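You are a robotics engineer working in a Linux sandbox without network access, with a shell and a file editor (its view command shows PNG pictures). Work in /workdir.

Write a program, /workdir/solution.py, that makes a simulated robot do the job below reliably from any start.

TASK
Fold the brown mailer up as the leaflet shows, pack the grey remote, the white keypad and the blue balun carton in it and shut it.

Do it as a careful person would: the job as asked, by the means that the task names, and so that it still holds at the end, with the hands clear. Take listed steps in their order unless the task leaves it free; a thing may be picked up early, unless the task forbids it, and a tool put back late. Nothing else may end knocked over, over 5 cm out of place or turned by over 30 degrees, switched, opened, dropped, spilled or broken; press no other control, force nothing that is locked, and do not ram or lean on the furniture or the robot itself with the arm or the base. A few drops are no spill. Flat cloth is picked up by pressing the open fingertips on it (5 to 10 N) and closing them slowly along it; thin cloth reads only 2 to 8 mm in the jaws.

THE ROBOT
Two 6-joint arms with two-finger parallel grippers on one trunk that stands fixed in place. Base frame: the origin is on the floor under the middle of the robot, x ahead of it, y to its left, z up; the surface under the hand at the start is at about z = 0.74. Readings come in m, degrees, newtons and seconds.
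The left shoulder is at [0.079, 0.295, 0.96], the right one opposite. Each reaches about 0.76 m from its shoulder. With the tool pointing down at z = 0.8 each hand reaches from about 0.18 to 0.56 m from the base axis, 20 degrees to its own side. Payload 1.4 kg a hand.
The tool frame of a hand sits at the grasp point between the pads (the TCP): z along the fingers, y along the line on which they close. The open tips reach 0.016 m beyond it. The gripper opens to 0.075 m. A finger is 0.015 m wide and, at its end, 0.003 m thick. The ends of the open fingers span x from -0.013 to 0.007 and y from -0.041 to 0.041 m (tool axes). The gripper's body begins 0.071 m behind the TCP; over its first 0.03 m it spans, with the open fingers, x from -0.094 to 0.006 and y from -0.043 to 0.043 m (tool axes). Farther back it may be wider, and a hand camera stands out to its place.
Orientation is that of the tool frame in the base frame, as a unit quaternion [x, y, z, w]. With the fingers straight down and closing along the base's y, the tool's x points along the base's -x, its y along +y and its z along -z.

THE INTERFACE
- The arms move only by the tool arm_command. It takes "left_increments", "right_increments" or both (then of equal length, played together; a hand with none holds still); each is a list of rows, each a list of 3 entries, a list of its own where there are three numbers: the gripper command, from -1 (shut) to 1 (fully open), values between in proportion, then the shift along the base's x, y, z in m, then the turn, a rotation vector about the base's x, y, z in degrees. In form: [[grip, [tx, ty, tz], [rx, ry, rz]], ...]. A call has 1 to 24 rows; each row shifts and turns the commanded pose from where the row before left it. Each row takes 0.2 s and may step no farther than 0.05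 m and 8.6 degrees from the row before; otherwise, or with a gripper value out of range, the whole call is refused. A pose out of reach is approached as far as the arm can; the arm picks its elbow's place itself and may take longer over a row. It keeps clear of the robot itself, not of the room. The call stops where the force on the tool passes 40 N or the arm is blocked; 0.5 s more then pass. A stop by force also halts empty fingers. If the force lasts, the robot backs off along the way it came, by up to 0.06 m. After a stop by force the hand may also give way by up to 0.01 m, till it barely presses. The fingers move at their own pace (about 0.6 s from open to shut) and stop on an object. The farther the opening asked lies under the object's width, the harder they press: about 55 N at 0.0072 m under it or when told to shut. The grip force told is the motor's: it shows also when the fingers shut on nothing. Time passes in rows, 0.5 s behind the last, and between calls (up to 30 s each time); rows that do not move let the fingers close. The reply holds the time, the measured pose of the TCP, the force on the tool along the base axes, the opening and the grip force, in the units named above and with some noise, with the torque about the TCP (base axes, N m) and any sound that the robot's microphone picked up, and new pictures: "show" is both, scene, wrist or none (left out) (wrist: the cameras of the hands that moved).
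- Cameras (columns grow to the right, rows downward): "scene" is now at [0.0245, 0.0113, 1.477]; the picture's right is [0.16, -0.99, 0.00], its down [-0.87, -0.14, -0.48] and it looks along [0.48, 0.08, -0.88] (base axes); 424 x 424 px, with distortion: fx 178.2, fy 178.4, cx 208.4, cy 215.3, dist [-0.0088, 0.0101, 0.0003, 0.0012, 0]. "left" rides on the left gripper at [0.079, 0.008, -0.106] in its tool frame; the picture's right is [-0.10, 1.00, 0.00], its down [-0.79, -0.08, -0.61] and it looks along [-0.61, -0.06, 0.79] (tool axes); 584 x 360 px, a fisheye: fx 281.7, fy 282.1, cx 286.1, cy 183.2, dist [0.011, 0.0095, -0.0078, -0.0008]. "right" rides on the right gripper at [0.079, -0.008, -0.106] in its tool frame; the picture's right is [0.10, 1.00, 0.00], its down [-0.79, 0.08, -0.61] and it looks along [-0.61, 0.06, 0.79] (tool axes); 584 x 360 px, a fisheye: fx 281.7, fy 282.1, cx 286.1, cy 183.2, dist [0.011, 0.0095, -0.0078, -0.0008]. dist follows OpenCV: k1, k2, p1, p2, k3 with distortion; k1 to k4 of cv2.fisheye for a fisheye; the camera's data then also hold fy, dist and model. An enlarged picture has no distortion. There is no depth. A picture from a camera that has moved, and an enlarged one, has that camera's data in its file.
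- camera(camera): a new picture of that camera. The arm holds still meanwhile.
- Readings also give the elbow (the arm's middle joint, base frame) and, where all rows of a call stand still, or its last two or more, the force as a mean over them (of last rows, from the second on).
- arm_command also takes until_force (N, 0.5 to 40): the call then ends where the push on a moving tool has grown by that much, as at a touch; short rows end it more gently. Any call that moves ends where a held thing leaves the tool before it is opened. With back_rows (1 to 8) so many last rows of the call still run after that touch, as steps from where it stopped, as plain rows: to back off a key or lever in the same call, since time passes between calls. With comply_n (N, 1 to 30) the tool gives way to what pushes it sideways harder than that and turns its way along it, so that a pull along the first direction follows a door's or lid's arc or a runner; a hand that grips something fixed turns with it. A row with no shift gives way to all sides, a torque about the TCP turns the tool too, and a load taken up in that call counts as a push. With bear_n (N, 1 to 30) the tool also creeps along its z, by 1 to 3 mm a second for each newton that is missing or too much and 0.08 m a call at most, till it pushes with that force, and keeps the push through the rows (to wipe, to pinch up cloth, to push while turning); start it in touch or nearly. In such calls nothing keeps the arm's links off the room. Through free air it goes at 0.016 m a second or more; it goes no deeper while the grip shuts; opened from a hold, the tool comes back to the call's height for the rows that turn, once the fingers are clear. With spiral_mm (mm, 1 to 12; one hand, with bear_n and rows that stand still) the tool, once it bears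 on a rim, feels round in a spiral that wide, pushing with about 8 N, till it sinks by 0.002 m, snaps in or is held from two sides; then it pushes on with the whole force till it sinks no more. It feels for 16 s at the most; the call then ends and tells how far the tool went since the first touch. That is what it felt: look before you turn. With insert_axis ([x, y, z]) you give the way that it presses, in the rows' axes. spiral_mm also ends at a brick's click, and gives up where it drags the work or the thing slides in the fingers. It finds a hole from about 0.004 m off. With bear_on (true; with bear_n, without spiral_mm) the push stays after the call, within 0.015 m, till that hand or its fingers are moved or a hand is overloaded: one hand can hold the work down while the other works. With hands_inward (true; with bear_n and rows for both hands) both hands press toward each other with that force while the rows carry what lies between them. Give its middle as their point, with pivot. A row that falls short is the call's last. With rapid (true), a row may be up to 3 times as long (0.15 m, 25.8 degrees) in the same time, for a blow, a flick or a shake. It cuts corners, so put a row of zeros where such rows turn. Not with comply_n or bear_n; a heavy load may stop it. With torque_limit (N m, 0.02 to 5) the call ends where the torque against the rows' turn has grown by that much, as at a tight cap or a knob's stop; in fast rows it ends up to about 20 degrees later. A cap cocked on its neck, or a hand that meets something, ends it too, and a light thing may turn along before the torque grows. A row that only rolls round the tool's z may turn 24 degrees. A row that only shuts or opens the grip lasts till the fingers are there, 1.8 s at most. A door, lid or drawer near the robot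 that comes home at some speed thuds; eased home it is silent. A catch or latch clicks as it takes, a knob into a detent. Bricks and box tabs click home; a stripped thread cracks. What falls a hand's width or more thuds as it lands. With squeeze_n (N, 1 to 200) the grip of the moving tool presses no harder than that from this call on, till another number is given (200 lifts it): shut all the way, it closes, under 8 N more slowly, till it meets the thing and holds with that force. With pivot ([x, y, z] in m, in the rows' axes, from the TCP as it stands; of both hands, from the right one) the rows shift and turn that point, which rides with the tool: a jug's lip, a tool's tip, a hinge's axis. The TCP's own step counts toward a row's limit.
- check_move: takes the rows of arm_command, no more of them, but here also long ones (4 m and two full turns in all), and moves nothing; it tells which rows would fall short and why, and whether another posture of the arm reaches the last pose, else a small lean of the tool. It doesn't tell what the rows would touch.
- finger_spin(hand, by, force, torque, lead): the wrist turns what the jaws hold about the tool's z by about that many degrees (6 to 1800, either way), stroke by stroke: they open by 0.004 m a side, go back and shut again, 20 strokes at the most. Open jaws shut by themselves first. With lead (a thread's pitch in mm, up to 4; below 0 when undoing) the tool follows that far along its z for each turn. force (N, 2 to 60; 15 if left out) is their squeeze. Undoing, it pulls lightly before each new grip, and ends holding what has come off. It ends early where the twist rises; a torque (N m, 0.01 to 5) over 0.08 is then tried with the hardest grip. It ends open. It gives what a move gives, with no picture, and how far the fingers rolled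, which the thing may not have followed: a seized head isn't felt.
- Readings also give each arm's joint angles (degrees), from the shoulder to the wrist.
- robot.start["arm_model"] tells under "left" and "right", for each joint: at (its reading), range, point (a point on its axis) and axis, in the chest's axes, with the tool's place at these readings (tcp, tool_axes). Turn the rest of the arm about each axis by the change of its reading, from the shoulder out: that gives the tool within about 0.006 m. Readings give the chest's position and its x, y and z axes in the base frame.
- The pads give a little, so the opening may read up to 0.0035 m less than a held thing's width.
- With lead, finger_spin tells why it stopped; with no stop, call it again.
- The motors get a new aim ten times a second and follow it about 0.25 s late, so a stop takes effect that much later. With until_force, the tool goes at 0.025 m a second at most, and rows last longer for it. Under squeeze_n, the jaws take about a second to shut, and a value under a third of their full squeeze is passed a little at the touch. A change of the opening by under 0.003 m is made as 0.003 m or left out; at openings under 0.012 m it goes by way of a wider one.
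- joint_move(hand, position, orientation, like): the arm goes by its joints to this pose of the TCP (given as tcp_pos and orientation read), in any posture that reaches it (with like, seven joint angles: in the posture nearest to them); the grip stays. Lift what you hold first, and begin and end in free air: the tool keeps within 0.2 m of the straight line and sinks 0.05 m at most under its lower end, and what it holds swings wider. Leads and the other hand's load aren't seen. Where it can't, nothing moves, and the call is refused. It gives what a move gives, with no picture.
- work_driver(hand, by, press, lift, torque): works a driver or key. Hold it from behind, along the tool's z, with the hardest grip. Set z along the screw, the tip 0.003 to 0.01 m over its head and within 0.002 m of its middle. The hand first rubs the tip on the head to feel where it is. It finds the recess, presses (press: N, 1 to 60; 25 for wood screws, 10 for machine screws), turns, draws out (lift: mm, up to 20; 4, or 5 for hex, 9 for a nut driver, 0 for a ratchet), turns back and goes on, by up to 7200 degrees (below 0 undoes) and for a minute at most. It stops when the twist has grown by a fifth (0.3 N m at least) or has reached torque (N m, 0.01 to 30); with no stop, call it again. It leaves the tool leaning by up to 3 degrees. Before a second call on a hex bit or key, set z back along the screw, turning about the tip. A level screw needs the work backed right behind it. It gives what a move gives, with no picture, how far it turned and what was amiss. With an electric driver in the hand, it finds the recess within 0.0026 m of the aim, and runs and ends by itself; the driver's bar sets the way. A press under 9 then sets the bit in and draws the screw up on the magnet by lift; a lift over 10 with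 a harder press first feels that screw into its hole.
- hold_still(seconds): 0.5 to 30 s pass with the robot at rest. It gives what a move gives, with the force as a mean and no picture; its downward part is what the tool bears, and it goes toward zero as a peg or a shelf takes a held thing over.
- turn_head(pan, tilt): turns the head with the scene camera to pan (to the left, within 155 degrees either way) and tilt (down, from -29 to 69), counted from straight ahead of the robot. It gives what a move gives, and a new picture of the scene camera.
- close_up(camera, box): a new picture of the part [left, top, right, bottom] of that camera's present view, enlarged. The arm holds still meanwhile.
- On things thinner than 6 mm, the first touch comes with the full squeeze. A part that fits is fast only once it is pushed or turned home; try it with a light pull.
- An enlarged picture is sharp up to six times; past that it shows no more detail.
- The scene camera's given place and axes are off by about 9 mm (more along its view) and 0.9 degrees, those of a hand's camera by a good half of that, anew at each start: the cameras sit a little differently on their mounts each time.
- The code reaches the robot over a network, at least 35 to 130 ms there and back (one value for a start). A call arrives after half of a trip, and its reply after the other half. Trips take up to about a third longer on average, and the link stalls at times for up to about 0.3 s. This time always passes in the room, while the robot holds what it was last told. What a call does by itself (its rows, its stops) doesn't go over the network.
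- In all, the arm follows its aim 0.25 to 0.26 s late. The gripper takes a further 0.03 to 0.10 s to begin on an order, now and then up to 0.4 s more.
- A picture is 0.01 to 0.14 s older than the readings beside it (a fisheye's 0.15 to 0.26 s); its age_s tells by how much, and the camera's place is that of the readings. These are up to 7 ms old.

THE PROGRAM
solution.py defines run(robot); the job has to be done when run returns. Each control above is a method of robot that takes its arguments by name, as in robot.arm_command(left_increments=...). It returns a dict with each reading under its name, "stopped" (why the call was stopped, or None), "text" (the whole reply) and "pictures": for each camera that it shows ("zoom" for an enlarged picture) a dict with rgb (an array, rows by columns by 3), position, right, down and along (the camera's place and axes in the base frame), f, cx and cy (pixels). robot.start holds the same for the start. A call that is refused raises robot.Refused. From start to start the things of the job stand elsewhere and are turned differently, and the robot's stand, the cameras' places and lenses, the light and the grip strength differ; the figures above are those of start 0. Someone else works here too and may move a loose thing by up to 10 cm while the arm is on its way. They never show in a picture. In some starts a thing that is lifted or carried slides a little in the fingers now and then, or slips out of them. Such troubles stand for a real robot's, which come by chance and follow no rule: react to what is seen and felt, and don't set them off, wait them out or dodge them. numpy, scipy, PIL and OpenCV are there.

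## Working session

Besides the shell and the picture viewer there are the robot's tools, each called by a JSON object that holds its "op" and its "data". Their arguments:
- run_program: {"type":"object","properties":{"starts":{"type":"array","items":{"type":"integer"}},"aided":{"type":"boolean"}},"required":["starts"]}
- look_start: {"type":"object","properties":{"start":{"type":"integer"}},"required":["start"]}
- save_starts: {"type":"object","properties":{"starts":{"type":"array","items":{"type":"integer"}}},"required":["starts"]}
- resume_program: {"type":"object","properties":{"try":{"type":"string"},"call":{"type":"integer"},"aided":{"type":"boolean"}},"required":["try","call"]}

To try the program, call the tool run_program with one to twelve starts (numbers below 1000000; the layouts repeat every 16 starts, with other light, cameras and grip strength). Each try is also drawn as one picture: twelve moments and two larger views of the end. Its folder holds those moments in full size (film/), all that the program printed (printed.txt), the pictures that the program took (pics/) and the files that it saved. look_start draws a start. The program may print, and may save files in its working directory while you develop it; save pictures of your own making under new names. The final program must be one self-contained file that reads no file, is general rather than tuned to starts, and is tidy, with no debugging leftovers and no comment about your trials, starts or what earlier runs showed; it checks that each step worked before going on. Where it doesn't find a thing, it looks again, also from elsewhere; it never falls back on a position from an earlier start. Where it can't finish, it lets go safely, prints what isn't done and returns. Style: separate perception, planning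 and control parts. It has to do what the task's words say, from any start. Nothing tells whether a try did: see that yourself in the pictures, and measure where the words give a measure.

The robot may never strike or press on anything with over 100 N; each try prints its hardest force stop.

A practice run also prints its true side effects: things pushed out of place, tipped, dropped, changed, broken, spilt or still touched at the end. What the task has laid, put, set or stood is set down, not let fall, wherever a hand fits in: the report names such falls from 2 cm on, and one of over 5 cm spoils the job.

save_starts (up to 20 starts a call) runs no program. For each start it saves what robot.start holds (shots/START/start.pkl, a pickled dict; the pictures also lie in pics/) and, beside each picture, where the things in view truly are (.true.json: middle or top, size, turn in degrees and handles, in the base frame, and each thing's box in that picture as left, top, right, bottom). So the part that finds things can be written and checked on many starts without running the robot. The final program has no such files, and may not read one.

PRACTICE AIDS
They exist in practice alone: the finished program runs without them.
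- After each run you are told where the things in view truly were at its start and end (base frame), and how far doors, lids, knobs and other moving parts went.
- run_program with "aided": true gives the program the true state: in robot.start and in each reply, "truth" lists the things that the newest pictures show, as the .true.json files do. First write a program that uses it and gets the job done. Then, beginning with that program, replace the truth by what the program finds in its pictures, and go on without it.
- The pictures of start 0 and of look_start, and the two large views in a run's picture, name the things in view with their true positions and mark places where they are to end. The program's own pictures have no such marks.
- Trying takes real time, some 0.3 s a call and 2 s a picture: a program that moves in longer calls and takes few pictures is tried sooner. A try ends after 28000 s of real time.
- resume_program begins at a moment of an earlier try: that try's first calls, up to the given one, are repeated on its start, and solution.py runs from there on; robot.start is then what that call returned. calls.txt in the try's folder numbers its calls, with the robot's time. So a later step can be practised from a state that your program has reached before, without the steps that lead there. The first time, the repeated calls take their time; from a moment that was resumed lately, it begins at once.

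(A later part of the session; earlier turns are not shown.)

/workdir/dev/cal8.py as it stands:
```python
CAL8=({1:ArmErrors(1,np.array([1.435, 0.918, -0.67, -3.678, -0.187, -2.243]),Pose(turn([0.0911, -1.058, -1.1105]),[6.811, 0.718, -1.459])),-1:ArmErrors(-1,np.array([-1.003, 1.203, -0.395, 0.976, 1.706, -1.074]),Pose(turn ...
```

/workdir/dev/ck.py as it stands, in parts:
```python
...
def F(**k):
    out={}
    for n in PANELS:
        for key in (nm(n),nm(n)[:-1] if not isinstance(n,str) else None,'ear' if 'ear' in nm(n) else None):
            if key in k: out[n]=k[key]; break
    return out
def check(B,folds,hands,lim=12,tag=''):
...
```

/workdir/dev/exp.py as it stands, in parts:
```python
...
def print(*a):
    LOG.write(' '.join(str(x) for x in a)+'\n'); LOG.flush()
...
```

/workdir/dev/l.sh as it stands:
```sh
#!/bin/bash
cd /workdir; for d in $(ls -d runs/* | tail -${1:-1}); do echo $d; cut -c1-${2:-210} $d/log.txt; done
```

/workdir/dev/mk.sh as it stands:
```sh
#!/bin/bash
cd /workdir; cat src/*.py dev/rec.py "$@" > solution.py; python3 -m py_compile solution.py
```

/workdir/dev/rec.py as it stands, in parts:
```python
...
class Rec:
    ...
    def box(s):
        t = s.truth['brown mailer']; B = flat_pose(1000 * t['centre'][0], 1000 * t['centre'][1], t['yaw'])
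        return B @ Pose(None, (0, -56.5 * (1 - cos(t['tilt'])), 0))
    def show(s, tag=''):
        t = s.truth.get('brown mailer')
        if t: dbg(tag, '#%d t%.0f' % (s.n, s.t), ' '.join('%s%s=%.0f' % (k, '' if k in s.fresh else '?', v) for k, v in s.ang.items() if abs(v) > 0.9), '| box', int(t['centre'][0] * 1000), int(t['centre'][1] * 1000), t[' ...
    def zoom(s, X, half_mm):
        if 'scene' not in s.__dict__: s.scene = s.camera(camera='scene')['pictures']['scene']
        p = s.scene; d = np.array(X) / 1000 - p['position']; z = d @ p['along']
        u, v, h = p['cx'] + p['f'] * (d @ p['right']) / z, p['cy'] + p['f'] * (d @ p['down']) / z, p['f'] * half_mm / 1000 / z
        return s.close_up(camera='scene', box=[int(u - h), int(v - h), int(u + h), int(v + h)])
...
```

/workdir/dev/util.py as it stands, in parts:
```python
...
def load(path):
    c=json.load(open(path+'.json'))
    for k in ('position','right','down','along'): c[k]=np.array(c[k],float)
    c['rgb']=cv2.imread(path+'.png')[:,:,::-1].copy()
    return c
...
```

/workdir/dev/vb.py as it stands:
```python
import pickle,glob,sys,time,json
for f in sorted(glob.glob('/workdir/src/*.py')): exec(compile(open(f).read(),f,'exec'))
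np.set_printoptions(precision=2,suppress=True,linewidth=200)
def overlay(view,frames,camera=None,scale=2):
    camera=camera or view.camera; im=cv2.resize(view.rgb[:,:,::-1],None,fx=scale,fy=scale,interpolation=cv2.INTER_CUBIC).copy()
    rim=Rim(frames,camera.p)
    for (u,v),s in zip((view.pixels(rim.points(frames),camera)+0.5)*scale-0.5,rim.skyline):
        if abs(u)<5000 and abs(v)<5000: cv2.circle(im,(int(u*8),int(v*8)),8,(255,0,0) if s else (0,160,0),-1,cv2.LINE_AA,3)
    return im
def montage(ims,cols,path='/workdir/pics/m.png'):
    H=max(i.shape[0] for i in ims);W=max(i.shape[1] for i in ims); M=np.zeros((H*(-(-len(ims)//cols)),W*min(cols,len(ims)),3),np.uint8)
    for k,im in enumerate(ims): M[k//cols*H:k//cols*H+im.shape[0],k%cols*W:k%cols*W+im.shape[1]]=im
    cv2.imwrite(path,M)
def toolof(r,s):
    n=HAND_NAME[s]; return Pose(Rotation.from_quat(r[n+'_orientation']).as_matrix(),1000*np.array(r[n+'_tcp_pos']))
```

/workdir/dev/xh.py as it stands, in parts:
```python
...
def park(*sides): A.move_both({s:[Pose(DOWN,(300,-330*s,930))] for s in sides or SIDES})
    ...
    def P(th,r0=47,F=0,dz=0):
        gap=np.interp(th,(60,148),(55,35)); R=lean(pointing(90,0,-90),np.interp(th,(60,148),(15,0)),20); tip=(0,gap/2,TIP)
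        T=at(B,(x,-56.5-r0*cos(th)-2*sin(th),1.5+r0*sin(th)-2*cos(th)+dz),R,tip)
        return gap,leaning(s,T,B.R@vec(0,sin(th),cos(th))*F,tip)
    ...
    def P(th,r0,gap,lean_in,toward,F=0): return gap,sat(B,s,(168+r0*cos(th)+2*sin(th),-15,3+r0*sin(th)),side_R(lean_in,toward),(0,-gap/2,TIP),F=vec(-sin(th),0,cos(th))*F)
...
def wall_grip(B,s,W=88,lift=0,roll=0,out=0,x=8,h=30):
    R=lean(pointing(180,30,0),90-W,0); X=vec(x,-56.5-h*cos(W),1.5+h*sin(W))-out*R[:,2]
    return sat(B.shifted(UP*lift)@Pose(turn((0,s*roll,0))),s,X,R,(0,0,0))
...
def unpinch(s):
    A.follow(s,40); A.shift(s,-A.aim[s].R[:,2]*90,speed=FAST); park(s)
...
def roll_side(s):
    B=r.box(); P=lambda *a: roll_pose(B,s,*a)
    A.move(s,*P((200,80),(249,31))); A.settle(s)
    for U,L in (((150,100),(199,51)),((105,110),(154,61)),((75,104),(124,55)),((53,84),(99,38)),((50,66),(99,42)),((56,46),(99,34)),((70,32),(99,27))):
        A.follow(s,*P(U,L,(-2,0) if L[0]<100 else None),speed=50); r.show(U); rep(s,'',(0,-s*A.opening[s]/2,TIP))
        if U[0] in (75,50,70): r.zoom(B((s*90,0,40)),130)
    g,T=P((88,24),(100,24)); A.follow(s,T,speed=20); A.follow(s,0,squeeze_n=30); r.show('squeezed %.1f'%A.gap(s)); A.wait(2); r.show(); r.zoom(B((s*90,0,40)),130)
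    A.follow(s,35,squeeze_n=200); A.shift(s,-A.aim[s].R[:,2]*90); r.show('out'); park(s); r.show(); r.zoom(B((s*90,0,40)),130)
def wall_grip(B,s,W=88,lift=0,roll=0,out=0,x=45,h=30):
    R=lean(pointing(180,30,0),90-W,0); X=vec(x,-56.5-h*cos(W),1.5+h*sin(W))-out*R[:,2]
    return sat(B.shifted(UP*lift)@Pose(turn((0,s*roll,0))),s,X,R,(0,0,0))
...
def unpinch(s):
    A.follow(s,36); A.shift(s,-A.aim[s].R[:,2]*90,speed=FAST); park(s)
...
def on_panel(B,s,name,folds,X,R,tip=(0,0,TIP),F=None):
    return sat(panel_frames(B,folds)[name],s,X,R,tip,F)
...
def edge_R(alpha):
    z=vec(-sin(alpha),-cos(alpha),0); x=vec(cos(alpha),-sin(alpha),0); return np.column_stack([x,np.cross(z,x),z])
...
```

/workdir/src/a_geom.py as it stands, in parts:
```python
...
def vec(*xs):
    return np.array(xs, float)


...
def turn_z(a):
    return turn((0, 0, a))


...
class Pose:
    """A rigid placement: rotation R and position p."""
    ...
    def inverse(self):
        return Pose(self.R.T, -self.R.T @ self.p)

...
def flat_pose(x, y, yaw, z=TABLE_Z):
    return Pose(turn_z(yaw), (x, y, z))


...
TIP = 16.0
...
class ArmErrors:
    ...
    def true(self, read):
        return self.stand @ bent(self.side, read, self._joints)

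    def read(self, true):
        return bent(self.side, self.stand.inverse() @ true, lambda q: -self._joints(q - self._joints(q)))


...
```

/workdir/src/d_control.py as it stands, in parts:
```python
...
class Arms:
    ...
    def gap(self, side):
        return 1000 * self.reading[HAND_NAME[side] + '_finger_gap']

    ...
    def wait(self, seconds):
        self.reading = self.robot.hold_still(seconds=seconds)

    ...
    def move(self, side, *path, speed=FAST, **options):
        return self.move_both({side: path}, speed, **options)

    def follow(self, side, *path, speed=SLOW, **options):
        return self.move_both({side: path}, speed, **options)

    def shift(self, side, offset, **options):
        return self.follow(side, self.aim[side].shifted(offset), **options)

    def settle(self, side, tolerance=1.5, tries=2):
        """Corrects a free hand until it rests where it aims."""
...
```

```bash
cd /workdir; head -8 runs/072_start8/log.txt | cut -c1-220; python3 - <<'E'
import pickle
c=pickle.load(open('/workdir/runs/072_start8/rec.pkl','rb'))
for k in c[:40]:
    r=k['r']; print(k['n'],k['name'],r.get('left_tcp_pos'),r.get('left_finger_gap'),k['box'] and (k['box']['centre'],k['box']['yaw']), [x for x in r if 'reach' in x or 'leant' in x])
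E
```

```text
pinched 0.0 #11 t509 front=89 innerL=94 outerL=90 topL=85 bearL=90 back?=88 innerR=5 topR=13 fearR=87 lid?=1 wingL=6 outerR=45 tuck?=-1 bearR=85 | box 446 -112 -100.0 
((150, 100), 45, 69, 20) #16 outer 56.8 top 14.5 inner 5.2 sum 76.5 gap 69.1 F [ 2.5  3.2 -2.3] 
((105, 110), 45, 69, 20) #17 outer 79.5 top 16.8 inner 6.2 sum 102.5 gap 69.1 F [ 2.   4.4 -2.4] 
((75, 104), 45, 69, 20) #18 outer 90.4 top 25.2 inner 10.6 sum 126.2 gap 69.1 F [2.1 0.2 2.5] 
((53, 84), 45, 65, 20) #19 outer 90.4 top 56.8 inner 16.0 sum 163.2 gap 65.4 F [ 4.5 -1.8  5.3] 
((50, 66), 26, 55, 25) #20 outer 90.4 top 79.6 inner 15.2 sum 185.2 gap 55.4 F [ 1.5 -1.5 -1.9] 
((54, 46), 12, 46, 30) #21 outer 90.3 top 99.5 inner 23.3 sum 213.1 gap 44.5 F [ 1.6 -3.2  1.2] 
((62, 26), -4, 41, 35) #22 outer 90.3 top 99.6 inner 45.5 sum 235.4 gap 41.1 F [ 1.6 -4.7  2.8] 
0 start [0.3449, 0.0279, 0.7748] 0.0019 ([0.407, -0.014, 0.742], -91.0) []
1 hold_still [0.3449, 0.0278, 0.7748] 0.0019 ([0.407, -0.014, 0.742], -91.0) []
2 arm_command [0.3422, 0.0271, 0.7737] 0.036 ([0.407, -0.014, 0.741], -91.0) []
3 arm_command [0.343, 0.0708, 0.8488] 0.036 ([0.407, -0.014, 0.741], -91.0) []
4 arm_command [0.3422, 0.068, 0.8284] 0.0358 ([0.414, -0.035, 0.741], -92.0) []
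5 hold_still [0.3445, 0.0658, 0.8286] 0.0358 ([0.416, -0.037, 0.741], -92.0) []
6 arm_command [0.345, 0.066, 0.829] 0.0358 ([0.416, -0.037, 0.741], -92.0) []
7 hold_still [0.3452, 0.0662, 0.829] 0.0358 ([0.416, -0.037, 0.741], -92.0) []
8 arm_command [0.3459, 0.0678, 0.8286] 0.0358 ([0.416, -0.037, 0.741], -92.0) []
9 arm_command [0.3784, 0.0051, 0.8135] 0.0362 ([0.447, -0.11, 0.741], -99.0) []
10 arm_command [0.3916, 0.0028, 0.8161] 0.0 ([0.446, -0.112, 0.742], -100.0) []
11 arm_command [0.3916, 0.0033, 0.8161] 0.0 ([0.446, -0.112, 0.742], -100.0) []
12 arm_command [0.3912, 0.0031, 0.8163] 0.0 ([0.446, -0.112, 0.742], -100.0) []
13 hold_still [0.3911, 0.003, 0.8164] 0.0 ([0.446, -0.112, 0.742], -100.0) []
14 arm_command [0.3911, 0.003, 0.8164] 0.0 ([0.446, -0.112, 0.742], -100.0) []
15 hold_still [0.3908, 0.0033, 0.8163] 0.0 ([0.446, -0.112, 0.742], -100.0) []
16 arm_command [0.3906, 0.0032, 0.8163] 0.0 ([0.446, -0.112, 0.742], -100.0) []
17 arm_command [0.3905, 0.0032, 0.8163] 0.0 ([0.446, -0.112, 0.742], -100.0) []
18 arm_command [0.3905, 0.0032, 0.8162] 0.0 ([0.447, -0.112, 0.742], -100.0) []
19 arm_command [0.3906, 0.0032, 0.8163] 0.0 ([0.447, -0.112, 0.742], -100.0) []
20 arm_command [0.3898, 0.0029, 0.8161] 0.0 ([0.453, -0.109, 0.743], -96.0) []
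21 arm_command [0.3902, 0.0027, 0.8164] 0.0 ([0.455, -0.108, 0.743], -95.0) []
22 arm_command [0.3902, 0.003, 0.8165] 0.0 ([0.456, -0.108, 0.742], -95.0) []
23 arm_command [0.3902, 0.0029, 0.8165] 0.0 ([0.456, -0.108, 0.742], -95.0) []
24 arm_command [0.3964, -0.0016, 0.8255] 0.0 ([0.455, -0.108, 0.742], -95.0) []
25 arm_command [0.3992, -0.0023, 0.8277] 0.0 ([0.456, -0.109, 0.741], -96.0) []
26 arm_command [0.3992, -0.0027, 0.8281] 0.0 ([0.458, -0.113, 0.742], -97.0) []
27 arm_command [0.3992, -0.0027, 0.828] 0.0 ([0.462, -0.115, 0.742], -98.0) []
28 arm_command [0.3994, -0.0026, 0.8282] 0.0 ([0.464, -0.116, 0.741], -100.0) []
29 arm_command [0.3994, -0.0026, 0.8282] 0.0 ([0.464, -0.116, 0.742], -100.0) []
30 hold_still [0.3994, -0.0026, 0.8282] 0.0 ([0.465, -0.116, 0.742], -100.0) []
31 arm_command [0.3993, -0.0026, 0.8282] 0.0 ([0.462, -0.129, 0.741], -99.0) []
32 arm_command [0.3994, -0.0026, 0.8282] 0.0 ([0.462, -0.132, 0.741], -98.0) []
33 arm_command [0.3993, -0.0026, 0.8282] 0.0 ([0.461, -0.132, 0.741], -98.0) []
34 arm_command [0.3994, -0.0026, 0.8282] 0.0 ([0.461, -0.132, 0.741], -98.0) []
35 arm_command [0.3993, -0.0026, 0.8282] 0.0 ([0.461, -0.132, 0.741], -98.0) []
36 hold_still [0.3993, -0.0026, 0.8282] 0.0 ([0.461, -0.132, 0.741], -98.0) []
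37 arm_command [0.3993, -0.0026, 0.8282] 0.0 ([0.462, -0.125, 0.742], -98.0) []
38 arm_command [0.3993, -0.0026, 0.8282] 0.0 ([0.461, -0.123, 0.741], -99.0) []
```

```bash
cd /workdir; ls runs/072_start8/film; python3 - <<'E'
import pickle
c=pickle.load(open('/workdir/runs/072_start8/rec.pkl','rb'))
for k in c[:12]:
    r=k['r']; print(k['n'],r['time_s'],r.get('left_ft_force'),r.get('left_orientation'),r.get('left_joint angles'),r.get('stopped'),k['ang'].get('front'),k['box']['tilt'])
E
```

```text
00_494s.png
01_494s.png
02_494s.png
03_520s.png
04_520s.png
05_520s.png
06_520s.png
07_520s.png
08_520s.png
09_545s.png
10_545s.png
11_545s.png
0 497.0 [0.0, 3.0, 6.1] [0.685, 0.677, -0.191, 0.191] [38.0, 31.1, 0.0, 117.3, 11.1, 65.7, -48.2] None 88.6 0
1 498.1 [0.1, 3.0, 5.6] [0.685, 0.677, -0.191, 0.191] [38.0, 31.1, 0.0, 117.3, 11.1, 65.7, -48.2] None 88.6 0
2 499.1 [0.2, 0.2, 1.9] [0.685, 0.676, -0.195, 0.19] [38.2, 31.2, 0.0, 117.5, 11.1, 65.2, -48.2] None 88.6 0
3 500.3 [1.7, -2.1, -3.1] [0.684, 0.676, -0.197, 0.191] [32.1, 16.9, 0.0, 117.6, 27.8, 63.1, -54.3] None 88.6 0
4 501.7 [-1.1, 2.9, 11.1] [0.663, 0.639, -0.282, 0.27] [26.6, 18.1, 0.0, 127.1, 11.8, 49.1, -56.9] None 88.6 0
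5 502.7 [-2.6, 3.8, 11.2] [0.66, 0.639, -0.284, 0.275] [26.7, 18.3, 0.0, 127.2, 10.6, 48.9, -56.0] None 88.6 0
6 503.5 [-1.5, 0.8, 6.3] [0.66, 0.644, -0.277, 0.272] [26.9, 18.1, 0.0, 127.0, 10.8, 49.8, -55.6] None 88.6 0
7 504.5 [-2.5, 1.2, 5.5] [0.659, 0.644, -0.277, 0.272] [26.9, 18.1, 0.0, 127.0, 10.8, 49.9, -55.5] None 88.6 0
8 505.3 [0.9, 0.1, 9.1] [0.66, 0.645, -0.273, 0.272] [26.8, 18.0, 0.0, 127.1, 10.9, 50.4, -55.7] None 88.6 0
9 506.9 [-2.7, 5.9, 26.4] [0.678, 0.588, -0.257, 0.359] [32.6, 27.1, 0.0, 125.1, -10.8, 51.4, -51.5] None 88.6 0
10 507.8 [-2.1, 3.2, 21.5] [0.675, 0.588, -0.234, 0.378] [32.7, 27.5, 0.0, 124.8, -13.7, 53.7, -51.0] None 88.6 0
11 508.6 [1.2, 0.4, 22.6] [0.674, 0.589, -0.24, 0.375] [32.3, 27.6, 0.0, 124.3, -12.9, 52.9, -51.0] None 88.6 0
```

```bash
cd /workdir; cat > dev/t10.py <<'E'
exec(open('/workdir/dev/ck.py').read()); exec(open('/workdir/dev/cal8.py').read())
import pickle,sys
np.set_printoptions(precision=1,suppress=True)
c=pickle.load(open('/workdir/runs/072_start8/rec.pkl','rb'))
for k in c[:12]:
    r=k['r']; T=CAL8[0][-1].true(Pose(Rotation.from_quat(r['left_orientation']).as_matrix(),1000*np.array(r['left_tcp_pos'])))
    t=k['box']; B=flat_pose(1000*t['centre'][0],1000*t['centre'][1],t['yaw']); L=B.inverse()@T
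    print(k['n'],L.p,L.R[:,2]*100,'corner in tool',L.inverse()((-90.3,L.p[1]+18,70)), 'front top',L.inverse()((L.p[0],-57,68)))
E
python3 dev/t10.py
```

```text
0 [-43.5 -59.3  30.8] [ 48.1   1.8 -87.6] corner in tool [ 22.4  18.7 -56.5] front top [-17.8   3.1 -32.5]
1 [-43.4 -59.3  30.8] [ 48.1   1.8 -87.6] corner in tool [ 22.5  18.7 -56.6] front top [-17.8   3.1 -32.5]
2 [-42.6 -61.9  29.7] [ 48.5   1.1 -87.4] corner in tool [ 22.3  18.4 -58.2] front top [-18.5   5.5 -33.4]
3 [-85.4 -63.  105.6] [ 49.    0.6 -87.2] corner in tool [21.9 17.6 28.8] front top [18.5  5.6 32.8]
4 [-101.6  -72.8   83.8] [ 68.9   0.3 -72.5] corner in tool [ 1.5 17.9 17.8] front top [11.1 15.6 11.5]
5 [-101.4  -72.4   83.9] [ 69.6   0.9 -71.8] corner in tool [ 1.9 17.8 17.9] front top [11.2 15.2 11.6]
6 [-101.7  -71.9   84.4] [ 68.5   1.7 -72.8] corner in tool [ 1.7 17.7 18.6] front top [11.3 14.7 12.2]
7 [-101.9  -71.8   84.4] [ 68.5   1.7 -72.8] corner in tool [ 1.5 17.7 18.7] front top [11.3 14.5 12.2]
8 [-103.5  -71.1   84. ] [ 68.1   2.2 -73.2] corner in tool [-0.  17.6 19.7] front top [11.  13.8 12.1]
9 [-104.5  -82.5   67.4] [ 73.8  20.6 -64.2] corner in tool [-9.9 16.6 12.6] front top [ 1.7 25.   4.9]
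10 [-105.3  -70.4   70. ] [ 72.2  27.2 -63.6] corner in tool [-8.5 15.1 15.7] front top [ 2.7 12.3  4.9]
11 [-105.7  -70.5   70. ] [ 72.7  26.2 -63.5] corner in tool [-8.9 15.1 15.9] front top [ 2.6 12.5  4.8]
```

```bash
cd /workdir; cat >> dev/xh.py <<'E'
def tuck_pose(B,s,lid,tuck,x=72,rho=38,alpha=80,out=0,back=88,flip=0):
    R=edge_R(alpha)@turn_z(flip); return on_panel(B,s,'tuck',{'back':back,'lid':lid,'tuck':tuck},vec(x,232.8+rho,1.5)-out*R[:,2],R,(0,0,0))
E
cat > dev/t9.py <<'E'
exec(open('/workdir/dev/ck.py').read()); exec(open('/workdir/dev/xh.py').read())
B=flat_pose(410,-10,-90); base=dict(front=88,back=88,ear=90,outer=90,top=88,inner=92)
s=1
for flip in (0,180):
 for alpha in (70,90,110):
  for tk in (0,45,90,130,160):
    check(B,F(**base,tuck=tk),{s:(3,tuck_pose(B,s,0,tk,alpha=alpha,flip=flip)),-s:(2,wall_grip(B,-s))},tag=(flip,alpha,tk))
E
python3 dev/t9.py | sed -e 's/| L q.*| arms/| arms/; s/tip.tuck:-*0 //; s/finger.tuck:-*0 //'
```

```text
(0, 70, 0) | R q[ 10  30  90  36  22 -61] | arms 124 (rail,tip)
(0, 70, 45) | R q[ 13  12 133 -25  31 -71] | arms 105 (rail,tip)
(0, 70, 90) | R q[ 16  36 149 -94  35 -89] LIMIT | arms 91 (rail,tip)
(0, 70, 130) | R q[  14   69  129 -131   32 -106] LIMIT rail/frontearR:11 rail/outerR:7 rail/topR:7 | arms 92 (rail,tip)
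(0, 70, 160) | R q[  12   84  102 -141   27 -115] LIMIT tip/lid:3 finger/lid:2 finger/frontearR:2 finger/backearR:-1 finger/wingR:-1 finger/outerR:-1 finger/topR:-1 finger/innerR:-0 rail/frontearR:11 rail/backearR:11 rail/wingR:-0 rail/outerR:7 wrist/table:-45 fore/table:-3 | arms 101 (rail,tip)
(0, 90, 0) | R q[  7  34 115 -59   7   2] | arms 124 (rail,tip)
(0, 90, 45) | R q[  8  30 131 -71   8 -43] | arms 106 (rail,tip)
(0, 90, 90) | R q[  9  40 137 -87   9 -88] LIMIT | arms 89 (rail,tip)
(0, 90, 130) | R q[   8   54  130  -94    8 -128] LIMIT finger/wingR:5 rail/wingR:0 | arms 90 (rail,tip)
(0, 90, 160) | R q[   8   61  119  -90    8 -158] LIMIT tip/lid:3 finger/lid:0 finger/wingR:-1 rail/wingR:-1 | arms 102 (rail,tip)
(0, 110, 0) | R q[   6   63   98 -142   21   72] LIMIT cam/wingR:-0 | arms 126 (rail,tip)
(0, 110, 45) | R q[  7  68  84 182  16  72] LIMIT | arms 105 (rail,tip)
(0, 110, 90) | R q[  7  67  73 133  13  89] LIMIT rail/wingR:6 | arms 90 (rail,tip)
(0, 110, 130) | R q[  7  55  84  77  15 106] finger/wingR:-1 rail/wingR:0 | arms 91 (rail,tip)
(0, 110, 160) | R q[  7  49  95  40  19 110] tip/lid:3 finger/lid:-1 finger/wingR:-1 rail/wingR:0 | arms 101 (rail,tip)
(180, 70, 0) | R q[  6  37  97  31  21 108] finger/wingR:4 | arms 124 (rail,tip)
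(180, 70, 45) | R q[  7  30 122 -26  25 102] finger/wingR:3 | arms 105 (rail,tip)
(180, 70, 90) | R q[  7  42 130 -81  27  91] finger/wingR:3 | arms 91 (rail,tip)
(180, 70, 130) | R q[   7   59  120 -118   26   80] LIMIT finger/wingR:-1 rail/wingR:3 | arms 92 (rail,tip)
(180, 70, 160) | R q[   7   71  104 -138   23   74] LIMIT tip/lid:-0 tip/wingR:2 finger/lid:-1 finger/wingR:-1 rail/wingR:-0 cam/table:7 | arms 101 (rail,tip)
(180, 90, 0) | R q[   7   49  116  -75    7 -178] LIMIT tip/tuck:1 finger/lid:3 finger/tuck:1 finger/wingR:0 rail/wingR:-1 | arms 124 (rail,tip)
(180, 90, 45) | R q[  7  49 114 -74   7 137] LIMIT tip/tuck:1 finger/lid:3 finger/tuck:1 finger/wingR:-1 rail/wingR:-1 | arms 106 (rail,tip)
(180, 90, 90) | R q[  7  49 114 -73   7  92] tip/tuck:1 finger/lid:3 finger/tuck:1 finger/wingR:-0 rail/wingR:-1 | arms 89 (rail,tip)
(180, 90, 130) | R q[  7  48 115 -72   7  52] tip/tuck:1 finger/lid:0 finger/tuck:1 finger/wingR:-1 rail/wingR:-1 | arms 90 (rail,tip)
(180, 90, 160) | R q[  7  47 115 -73   7  22] tip/lid:0 tip/tuck:1 finger/lid:-1 finger/tuck:1 finger/wingR:-0 rail/wingR:-0 | arms 102 (rail,tip)
(180, 110, 0) | R q[  11   77   92 -141   23 -118] LIMIT finger/lid:0 finger/wingR:0 rail/wingR:-1 motor/wingR:-1 wrist/table:8 | arms 123 (rail,tip)
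(180, 110, 45) | R q[  10   90   53  201   15 -118] LIMIT finger/lid:-1 finger/wingR:-1 rail/wingR:-1 motor/wingR:-1 | arms 105 (rail,tip)
(180, 110, 90) | R q[  9  95  14 165  11 -92] LIMIT finger/lid:0 finger/wingR:-0 rail/wingR:0 | arms 90 (rail,tip)
(180, 110, 130) | R q[  9  63  54  91  14 -65] LIMIT finger/lid:-0 finger/wingR:-0 rail/wingR:1 | arms 91 (rail,tip)
(180, 110, 160) | R q[ 10  44  84  45  19 -60] tip/lid:-0 finger/lid:-1 finger/wingR:-0 rail/wingR:2 | arms 101 (rail,tip)
```

```bash
cd /workdir; cat > dev/t9.py <<'E'
exec(open('/workdir/dev/ck.py').read()); exec(open('/workdir/dev/xh.py').read())
base=dict(front=88,back=88,ear=90,outer=90,top=88,inner=92)
s=1
for B in (flat_pose(410,0,-115),flat_pose(410,10,-130)):
 for flip,alpha in ((0,80),(0,90),(180,80),(180,70)):
  for tk in (0,60,120,150):
    check(B,F(**base,tuck=tk),{s:(3,tuck_pose(B,s,0,tk,alpha=alpha,flip=flip)),-s:(2,wall_grip(B,-s))},tag=(flip,alpha,tk))
E
python3 dev/t9.py | sed -e 's/tip.front:-*0 finger.front:-*0//; s/tip.tuck:-*[01] //; s/finger.tuck:-*[01] //'
```

```text
(0, 80, 0) | R q[ 12  10 137 -40  38 -11] | L q[ 25  39 105  34  48 -90]  | arms 123 (rail,tip)
(0, 80, 60) | R q[ 25  13 158 -75  59 -62] | L q[ 25  39 105  34  48 -90]  | arms 98 (rail,tip)
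(0, 80, 120) | R q[  26   58  152 -125   60 -115] LIMIT BODY:4 | L q[ 25  39 105  34  48 -90]  | arms 89 (rail,tip)
(0, 80, 150) | R q[  20   69  140 -130   50 -141] LIMIT finger/wingR:-1 rail/wingR:-0 | L q[ 25  39 105  34  48 -90]  | arms 97 (rail,tip)
(0, 90, 0) | R q[ 10  18 143 -71  35   2] | L q[ 25  39 105  34  48 -90]  | arms 124 (rail,tip)
(0, 90, 60) | R q[ 20  22 157 -89  45 -58] LIMIT | L q[ 25  39 105  34  48 -90]  | arms 99 (rail,tip)
(0, 90, 120) | R q[  20   50  153 -113   45 -118] LIMIT BODY:20 rail/wingR:5 | L q[ 25  39 105  34  48 -90]  | arms 89 (rail,tip)
(0, 90, 150) | R q[  16   59  145 -113   41 -148] LIMIT finger/wingR:-1 rail/wingR:-0 | L q[ 25  39 105  34  48 -90]  | arms 97 (rail,tip)
(180, 80, 0) | R q[ 10  27 144 -63  36 168] LIMIT finger/wingR:0 rail/wingR:10 | L q[ 25  39 105  34  48 -90]  | arms 123 (rail,tip)
(180, 80, 60) | R q[ 12  32 148 -83  46 116] LIMIT finger/wingR:0 rail/wingR:8 | L q[ 25  39 105  34  48 -90]  | arms 98 (rail,tip)
(180, 80, 120) | R q[  12   44  146 -107   46   67] LIMIT finger/lid:3 finger/wingR:-1 rail/wingR:2 | L q[ 25  39 105  34  48 -90]  | arms 89 (rail,tip)
(180, 80, 150) | R q[  11   49  143 -115   42   42] LIMIT tip/lid:0 finger/lid:-0 finger/wingR:-1 rail/wingR:-0 | L q[ 25  39 105  34  48 -90]  | arms 97 (rail,tip)
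(180, 70, 0) | R q[ 10  17 140 -34  39 155] LIMIT finger/wingR:4 | L q[ 25  39 105  34  48 -90]  | arms 124 (rail,tip)
(180, 70, 60) | R q[ 15  23 153 -74  58 114] finger/wingR:5 | L q[ 25  39 105  34  48 -90]  | arms 99 (rail,tip)
(180, 70, 120) | R q[  16   50  149 -120   59   69] LIMIT finger/wingR:-0 rail/wingR:7 | L q[ 25  39 105  34  48 -90]  | arms 90 (rail,tip)
(180, 70, 150) | R q[  13   59  141 -132   51   48] LIMIT tip/lid:1 tip/wingR:3 finger/lid:0 finger/wingR:-1 rail/wingR:-0 | L q[ 25  39 105  34  48 -90]  | arms 97 (rail,tip)
(0, 80, 0) | R q[ 20   1 149 -48  60  -4] | L q[  22   48   88   58   50 -114]  | arms 123 (rail,tip)
(0, 80, 60) | R q[ 41  12 161 -78  89 -58] | L q[  22   48   88   58   50 -114]  | arms 98 (rail,tip)
(0, 80, 120) | R q[  42   58  154 -127   91 -118] LIMIT BODY:-30 | L q[  22   48   88   58   50 -114]  | arms 89 (rail,tip)
(0, 80, 150) | R q[  33   71  145 -135   78 -146] LIMIT BODY:-7 finger/wingR:-1 rail/wingR:-0 | L q[  22   48   88   58   50 -114]  | arms 97 (rail,tip)
(0, 90, 0) | R q[ 19  10 155 -75  59   2] | L q[  22   48   88   58   50 -114]  | arms 124 (rail,tip)
(0, 90, 60) | R q[ 35  20 163 -92  75 -58] LIMIT | L q[  22   48   88   58   50 -114]  | arms 99 (rail,tip)
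(0, 90, 120) | R q[  35   52  158 -120   75 -118] LIMIT BODY:-20 rail/wingR:5 | L q[  22   48   88   58   50 -114]  | arms 89 (rail,tip)
(0, 90, 150) | R q[  29   62  152 -123   69 -148] LIMIT BODY:-5 finger/wingR:-1 rail/wingR:-0 | L q[  22   48   88   58   50 -114]  | arms 97 (rail,tip)
(180, 80, 0) | R q[ 19  24 157 -79  59 176] LIMIT finger/wingR:0 rail/wingR:10 | L q[  22   48   88   58   50 -114]  | arms 123 (rail,tip)
(180, 80, 60) | R q[ 23  30 159 -94  72 120] LIMIT finger/wingR:0 rail/wingR:8 | L q[  22   48   88   58   50 -114]  | arms 98 (rail,tip)
(180, 80, 120) | R q[  23   44  157 -116   72   64] LIMIT BODY:16 finger/lid:3 finger/wingR:-1 rail/wingR:2 | L q[  22   48   88   58   50 -114]  | arms 89 (rail,tip)
(180, 80, 150) | R q[  21   49  155 -122   67   36] LIMIT BODY:15 tip/lid:0 finger/lid:-0 finger/wingR:-1 rail/wingR:-0 | L q[  22   48   88   58   50 -114]  | arms 97 (rail,tip)
(180, 70, 0) | R q[ 19  10 155 -51  60 170] LIMIT finger/wingR:4 | L q[  22   48   88   58   50 -114]  | arms 124 (rail,tip)
(180, 70, 60) | R q[ 29  21 162 -82  86 120] LIMIT finger/wingR:5 | L q[  22   48   88   58   50 -114]  | arms 99 (rail,tip)
(180, 70, 120) | R q[  29   51  157 -128   87   64] LIMIT BODY:-8 finger/wingR:-0 rail/wingR:7 | L q[  22   48   88   58   50 -114]  | arms 90 (rail,tip)
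(180, 70, 150) | R q[  25   60  151 -139   76   38] LIMIT BODY:4 tip/lid:1 tip/wingR:3 finger/lid:0 finger/wingR:-1 rail/wingR:-0 | L q[  22   48   88   58   50 -114]  | arms 97 (rail,tip)
```

```bash
cd /workdir; cat >> dev/xh.py <<'E'
def lid_tool(B,s,u,v,n,gap,alpha,lid=0,back=88,out=0,F=None):
    R=edge_R(alpha); X=vec(u,123.4+v,1.5+n)-out*R[:,2]
    return gap,on_panel(B,s,'lid',{'back':back,'lid':lid},X,R,(0,gap/2,TIP),F)
def pinch_lid(s):
    B=r.box(); lid=r.ang.get('lid',0); P=lambda out,gap=40: lid_tool(B,s,62,22,gap/2,gap,72,lid,out=out)
    A.move(s,*P(125),P(105)[1]); A.settle(s); A.follow(s,P(0)[1]); A.follow(s,0); r.show('lid pinched %.1f'%A.gap(s))
TUCK=[(150,-14,50),(148,0,50),(138,30,50),(112,42,46),(88,34,37),(74,18,21),(72,8,12)]
WING=[(125,-12,50),(114,24,50),(87,38,44),(68,33,37),(56,20,23),(54,10,13)]
def fold_tuck(s,dwell=15):
    B=r.box(); lid=r.ang.get('lid',0); P=lambda v,n,gap,out=0: lid_tool(B,s,40,v,n,gap,55,lid,out=out)
    A.move(s,*P(*TUCK[0],out=100)); A.settle(s)
    for a in TUCK: A.follow(s,*P(*a)); r.show(a)
    A.follow(s,0); r.show('squeezed %.1f'%A.gap(s)); r.zoom(B((0,56,120)),200); A.wait(dwell); r.show()
    A.follow(s,*P(80,25,28),*P(105,40,46),*P(130,40,46),P(130,40,46,out=100)[1]); r.show('out')
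def fold_wing(s,dwell=3,release=True):
    B=r.box(); lid=r.ang.get('lid',0); P=lambda u,n,gap,v=42: lid_tool(B,s,u,v,n,gap,72,lid)
    A.move(s,*P(185,-12,50,70),P(175,-12,50)[1]); A.settle(s)
    for a in WING: A.follow(s,*P(*a)); r.show(a)
    A.follow(s,0); r.show('squeezed %.1f'%A.gap(s)); A.wait(dwell); r.show()
    if release: free_wing(s)
def free_wing(s):
    B=r.box(); lid=r.ang.get('lid',0); P=lambda u,n,gap,v=42: lid_tool(B,s,u,v,n,gap,72,lid)
    A.follow(s,*P(58,24,28),*P(85,36,44),P(150,36,44,70)[1]); r.show('out')
E
cat > dev/t9.py <<'E'
exec(open('/workdir/dev/ck.py').read()); exec(open('/workdir/dev/xh.py').read())
base=dict(front=88,back=88,ear=90,outer=90,top=88,inner=92)
s=1; B=flat_pose(418,-10,-90); H=lid_tool(B,-1,62,22,1.5,3,72)
for o in (125,60): check(B,F(**base),{-s:lid_tool(B,-1,62,22,20,40,72,out=o)},tag=o)
for a,tk in zip(TUCK,(0,5,50,90,125,155,170)):
    check(B,F(**base,tuck=tk),{s:lid_tool(B,s,40,*a,55),-s:H},tag=a)
for a,w in zip(WING,(0,45,90,125,150,165)):
    check(B,F(**base,tuck=108,wingR=w),{s:lid_tool(B,s,a[0],42,*a[1:],72),-s:H},tag=a)
E
python3 dev/t9.py | sed -e 's/tip.lid:-*[0-9] finger.lid:-*[0-9] finger.wingL:-*[0-9]//'
```

```text
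125 | L q[  -4   47   81   67   19 -103]
60 | L q[  4  42  94  33  18 -76]
(150, -14, 50) | R q[ 15  45  54  62  37 -65] finger/tuck:2 | L q[ 12  43 101   5  21 -55] tip/lid:0 tip/wingL:3 finger/lid:0 finger/wingL:0 rail/wingL:-1 | arms 140 (finger,tip)
(148, 0, 50) | R q[ 16  41  62  58  37 -64] tip/tuck:-0 finger/tuck:1 | L q[ 12  43 101   5  21 -55] tip/lid:0 tip/wingL:3 finger/lid:0 finger/wingL:0 rail/wingL:-1 | arms 140 (finger,tip)
(138, 30, 50) | R q[ 17  33  77  50  38 -62] tip/tuck:-1 finger/tuck:4 | L q[ 12  43 101   5  21 -55] tip/lid:0 tip/wingL:3 finger/lid:0 finger/wingL:0 rail/wingL:-1 | arms 139 (finger,tip)
(112, 42, 46) | R q[ 17  30  87  42  38 -61] tip/lid:3 tip/tuck:-0 | L q[ 12  43 101   5  21 -55] tip/lid:0 tip/wingL:3 finger/lid:0 finger/wingL:0 rail/wingL:-1 | arms 129 (tip,tip)
(88, 34, 37) | R q[ 17  32  89  37  38 -61] tip/lid:2 tip/tuck:0 finger/lid:2 finger/tuck:2 | L q[ 12  43 101   5  21 -55] tip/lid:0 tip/wingL:3 finger/lid:0 finger/wingL:0 rail/wingL:-1 | arms 116 (tip,tip)
(74, 18, 21) | R q[ 17  35  88  36  38 -62] tip/lid:2 tip/tuck:-0 finger/lid:2 finger/tuck:2 finger/wingR:2 | L q[ 12  43 101   5  21 -55] tip/lid:0 tip/wingL:3 finger/lid:0 finger/wingL:0 rail/wingL:-1 | arms 109 (tip,tip)
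(72, 8, 12) | R q[ 17  36  87  37  38 -62] tip/lid:3 tip/tuck:0 finger/lid:3 finger/tuck:2 finger/wingR:3 | L q[ 12  43 101   5  21 -55] tip/lid:0 tip/tuck:2 tip/wingL:3 finger/lid:0 finger/tuck:-1 finger/wingL:0 rail/wingL:-1 | arms 109 (tip,tip)
(125, -12, 50) | R q[  1  52  76  52  18 -88] tip/wingR:5 finger/wingR:3 | L q[ 12  43 101   5  21 -55] tip/lid:0 tip/wingL:3 finger/lid:0 finger/wingL:0 rail/wingL:-1 | arms 184 (tip,tip)
(114, 24, 50) | R q[  2  43  92  40  18 -83] tip/wingR:-1 | L q[ 12  43 101   5  21 -55] tip/lid:0 tip/wingL:3 finger/lid:0 finger/wingL:0 rail/wingL:-1 | arms 175 (tip,tip)
(87, 38, 44) | R q[  6  38 102  24  19 -71] tip/lid:5 tip/wingR:-0 | L q[ 12  43 101   5  21 -55] tip/lid:0 tip/wingL:3 finger/lid:0 finger/wingL:0 rail/wingL:-1 | arms 147 (tip,tip)
(68, 33, 37) | R q[  9  38 103  16  20 -63] tip/lid:3 tip/wingR:1 finger/lid:3 finger/wingR:3 | L q[ 12  43 101   5  21 -55] tip/lid:0 tip/wingL:3 finger/lid:0 finger/wingL:0 rail/wingL:-1 | arms 128 (tip,tip)
(56, 20, 23) | R q[ 10  39 102  12  20 -59] tip/lid:2 tip/wingR:0 finger/lid:2 finger/tuck:1 finger/wingR:2 | L q[ 12  43 101   5  21 -55] tip/lid:0 tip/wingL:3 finger/lid:0 finger/wingL:0 rail/wingL:-1 | arms 116 (tip,tip)
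(54, 10, 13) | R q[ 10  40 101  13  20 -59] tip/lid:2 tip/wingR:-1 finger/lid:2 finger/tuck:1 finger/wingR:2 | L q[ 12  43 101   5  21 -55] tip/lid:0 tip/wingL:3 finger/lid:0 finger/wingL:0 rail/wingL:-1 | arms 114 (tip,tip)
```

```bash
cd /workdir; sed -i 's/lid_tool(B,s,62,22,gap\/2,gap,72,lid,out=out)/lid_tool(B,s,70,36,gap\/2,gap,73,lid,out=out)/; s/lid_tool(B,s,40,v,n,gap,55,lid,out=out)/lid_tool(B,s,32,v,n,gap,55,lid,out=out)/' dev/xh.py; cat > dev/x5.py <<'E'
def body():
    A.opening[-1]=0; park(1); r.show('start'); H=A.aim[-1]; A.follow(-1,r.box().inverse().inverse()@Pose() and flat_pose(410,-10,-90)@r.box().inverse()@H); unpinch(-1); r.show('free')
    pinch_lid(-1); fold_tuck(1); fold_wing(1,release=False)
    A.follow(-1,40); A.shift(-1,-A.aim[-1].R[:,2]*105); fold_wing(-1); free_wing(1); park(); r.show('end'); r.zoom(r.box()((0,56,100)),200)
E
sed -i 's/r.box().inverse().inverse()@Pose() and //' dev/x5.py; dev/mk.sh dev/cal8.py dev/xh.py dev/x5.py; tail -2 runs/069_start8/calls.txt
```

```text
297 535.1 s arm_command
298 536.7 s arm_command
```

{"op": "resume_program", "data": {"try": "069_start8", "call": 298, "aided": true}}

```text
start 8: the program ran to its end; ended at 640 s after 60 calls; force stops 0; side effects: none; picture: runs/073_start8/film.png
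truly, at the start (base frame, m): brown mailer middle [0.404, -0.056, 0.741], turned -81.0 degrees; grey remote middle [0.433, 0.285, 0.748], turned -63.0 degrees; brown mailer inside top [0.408, -0.055, 0.743], turned -81.0 degrees; white keypad middle [0.31, -0.368, 0.748], turned 151.0 degrees; blue balun carton middle [0.486, -0.356, 0.748], turned 136.0 degrees; brown mailer left front ear middle [0.298, 0.049, 0.741], turned to -0.0 degrees (shut 90.0, open 0.0); brown mailer right front ear middle [0.334, -0.188, 0.741], turned to -0.0 degrees (shut 90.0, open 0.0); brown mailer left outer wall middle [0.384, 0.075, 0.741], turned to -0.0 degrees (shut 90.0, open 0.0); brown mailer left wall top middle [0.378, 0.111, 0.741], turned to 0.0 degrees (shut 90.0, open 0.0); brown mailer front wall middle [0.315, -0.069, 0.741], turned to 0.0 degrees (shut 90.0, open 0.0); brown mailer right wall top middle [0.429, -0.223, 0.741], turned to 0.0 degrees (shut 90.0, open 0.0); brown mailer right inner wall middle [0.435, -0.259, 0.741], turned to 0.0 degrees (shut 90.0, open 0.0); brown mailer left inner wall middle [0.372, 0.147, 0.741], turned to 0.0 degrees (shut 90.0, open 0.0); brown mailer right outer wall middle [0.424, -0.186, 0.741], turned to -0.0 degrees (shut 90.0, open 0.0); brown mailer left back ear middle [0.473, 0.076, 0.741], turned to 0.0 degrees (shut 90.0, open 0.0); brown mailer right back ear middle [0.509, -0.161, 0.741], turned to 0.0 degrees (shut 90.0, open 0.0)
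truly, at the end (base frame, m): brown mailer middle [0.378, 0.003, 0.741], turned -117.0 degrees; grey remote middle [0.444, 0.196, 0.748], turned -61.0 degrees; brown mailer inside top [0.381, 0.001, 0.743], turned -117.0 degrees; white keypad middle [0.31, -0.368, 0.748], turned 151.0 degrees; blue balun carton middle [0.486, -0.356, 0.748], turned 136.0 degrees; brown mailer right lid wing middle [0.358, -0.1, 0.862], turned to 57.9 degrees (shut 90.0, open 0.0); brown mailer right wall top middle [0.334, -0.082, 0.809], turned to 88.1 degrees (shut 90.0, open 0.0); brown mailer right outer wall middle [0.332, -0.085, 0.775], turned to 89.6 degrees (shut 90.0, open 0.0); brown mailer left front ear middle [0.394, 0.102, 0.774], turned to 89.5 degrees (shut 90.0, open 0.0); brown mailer right inner wall middle [0.336, -0.078, 0.776], turned to 91.3 degrees (shut 90.0, open 0.0); brown mailer left wall top middle [0.422, 0.087, 0.809], turned to 84.1 degrees (shut 90.0, open 0.0); brown mailer right front ear middle [0.306, -0.067, 0.774], turned to 89.5 degrees (shut 90.0, open 0.0); brown mailer left lid wing middle [0.473, 0.079, 0.863], turned to 5.4 degrees (shut 90.0, open 0.0); brown mailer left outer wall middle [0.423, 0.09, 0.775], turned to 89.6 degrees (shut 90.0, open 0.0); brown mailer left inner wall middle [0.42, 0.084, 0.776], turned to 95.2 degrees (shut 90.0, open 0.0); brown mailer tuck flap middle [0.411, -0.015, 0.946], turned to 14.2 degrees (shut 90.0, open 0.0)
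truly, parts that move: brown mailer left front ear turns from 90 (shut) to 0 (open) degrees: -0 at the start, -0 to 89.5 on the way, 89.5 at the end; brown mailer right front ear turns from 90 (shut) to 0 (open) degrees: -0 at the start, -0 to 89.9 on the way, 89.5 at the end; brown mailer left outer wall turns from 90 (shut) to 0 (open) degrees: -0 at the start, -0 to 89.6 on the way, 89.6 at the end; brown mailer left wall top turns from 90 (shut) to 0 (open) degrees: 0 at the start, 0 to 85 on the way, 84.1 at the end; brown mailer front wall turns from 90 (shut) to 0 (open) degrees: 0 at the start, 0 to 89.6 on the way, 89.6 at the end; brown mailer right wall top turns from 90 (shut) to 0 (open) degrees: 0 at the start, 0 to 99.3 on the way, 88.1 at the end; brown mailer right inner wall turns from 90 (shut) to 0 (open) degrees: 0 at the start, 0 to 98.3 on the way, 91.3 at the end; brown mailer left inner wall turns from 90 (shut) to 0 (open) degrees: 0 at the start, 0 to 95.2 on the way, 95.2 at the end
```

```bash
cd /workdir; dev/l.sh 1 300 | sed -E 's/(fear|bear|outer|inner|top)[LR]\??=[0-9]+ //g'
```

```text
runs/073_start8
start #2 t540 front=89 back=89 lid=2 wingL=6 tuck=-1 | box 417 -14 -90.0 tilt 2
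free #6 t547 front=89 back?=89 lid=2 wingL=6 tuck=-1 | box 409 -12 -90.0 
lid pinched 2.2 #12 t558 front=89 back=89 lid=2 wingL=4 tuck=-1 | box 411 -17 -91.0 tilt 1
  NOTE 15 right hand out of reach, approached as far as the arm can : row 1 (row 1: joint 4 at its end (1 is at the shoulder); short by 0.008 m and 1.0 degrees)
  NOTE 17 right hand out of reach, approached as far as the arm can : row 1 (row 1: joint 4 at its end (1 is at the shoulder); short by 0.005 m and 1.0 degrees)
(150, -14, 50) #18 t567 front=89 back=89 lid=2 wingL=3 | box 412 -17 -91.0 tilt 1
(148, 0, 50) #19 t568 front=89 back=89 lid=2 wingL=4 tuck=6 | box 410 -16 -92.0 tilt 1
(138, 30, 50) #20 t570 front=89 back=89 lid=3 wingL=4 tuck=23 | box 408 -15 -93.0 tilt 1
(112, 42, 46) #21 t571 front=89 back=89 lid=3 wingL=6 tuck=31 | box 407 -15 -94.0 tilt 1
(88, 34, 37) #22 t572 front=89 back=90 lid=3 wingL=6 tuck=33 | box 407 -15 -95.0 
(74, 18, 21) #23 t573 front=89 back=90 lid=2 wingL=6 tuck=36 | box 408 -15 -95.0 
(72, 8, 12) #24 t574 front=89 back=90 lid=2 wingL=6 tuck=21 | box 408 -15 -95.0 
squeezed 0.0 #25 t575 front=89 back=90 lid=2 wingL=6 tuck=26 | box 408 -16 -94.0 
 #28 t591 front?=89 back=90 lid=1 wingL=6 tuck=26 | box 408 -16 -94.0 
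out #29 t595 front=90 back=91 lid=1 wingL=4 tuck=14 | box 400 -19 -93.0 tilt 3
(125, -12, 50) #34 t601 front?=90 wingR=3 back=90 lid=1 wingL=3 tuck=14 | box 403 -18 -92.0 tilt 3
(114, 24, 50) #35 t602 front?=90 wingR=40 back=90 wingL=5 tuck?=14 | box 403 -16 -93.0 tilt 2
(87, 38, 44) #36 t603 front?=90 wingR=89 back=90 lid=1 wingL=4 tuck?=14 | box 403 -16 -93.0 tilt 3
(68, 33, 37) #37 t604 front?=90 wingR=97 back=90 lid=4 wingL=3 tuck?=14 | box 404 -13 -91.0 tilt 6
(56, 20, 23) #38 t605 front?=90 wingR=102 back=90 lid=10 wingL=3 tuck?=14 | box 403 -9 -90.0 tilt 12
(54, 10, 13) #39 t607 front?=90 wingR=106 back=90 lid=13 wingL=3 tuck?=14 | box 402 -9 -89.0 tilt 15
squeezed 0.0 #40 t608 front?=90 wingR=65 back=90 lid=11 wingL=4 tuck?=14 | box 400 -8 -91.0 tilt 14
 #41 t611 front?=90 wingR=63 back=90 lid=11 wingL=4 tuck?=14 | box 400 -7 -90.0 tilt 14
  NOTE 44 left hand out of reach, approached as far as the arm can : row 2 (row 2: joint 4, 6 at its end (1 is at the shoulder); short by 0.02 m and 3.0 degrees)
  NOTE 49 left hand out of reach, approached as far as the arm can : row 3 (row 3: joint 4 at its end (1 is at the shoulder); short by 0.009 m and 2.0 degrees)
(125, -12, 50) #49 t620 front?=90 wingR=58 back=90 lid=2 wingL=6 tuck=14 | box 416 18 -102.0 
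(114, 24, 50) #50 t622 front?=90 wingR=58 back=90 lid=2 wingL=6 tuck?=14 | box 416 18 -102.0 
(87, 38, 44) #51 t623 front?=90 wingR=58 back=90 lid=2 wingL=6 tuck?=14 | box 416 18 -102.0 
(68, 33, 37) #52 t624 front?=90 wingR=58 back=90 lid=2 wingL=6 tuck?=14 | box 415 14 -103.0 
(56, 20, 23) #53 t625 front?=90 wingR=58 back=90 lid=2 wingL=6 tuck?=14 | box 413 5 -104.0 
(54, 10, 13) #54 t626 front?=90 wingR=58 back=90 lid=2 wingL=6 tuck=14 | box 413 3 -105.0 
squeezed 2.2 #55 t627 front?=90 wingR=58 back=90 wingL=5 tuck=14 | box 412 3 -104.0 tilt 1
 #56 t630 front?=90 wingR=58 back=90 wingL=5 tuck=14 | box 411 2 -104.0 tilt 1
  NOTE 57 left hand out of reach, approached as far as the arm can : row 8 (row 8: joint 4 at its end (1 is at the shoulder); short by 0.007 m and 0.0 degrees)
out #57 t633 front?=90 wingR=58 back=90 lid=1 wingL=4 tuck=14 | box 410 -7 -107.0 
out #58 t636 front?=90 wingR=58 back=91 lid=4 wingL=4 tuck=14 | box 380 2 -119.0 
end #59 t640 front=90 wingR=58 back?=91 lid=3 wingL=5 tuck=14 | box 378 3 -117.0 
```

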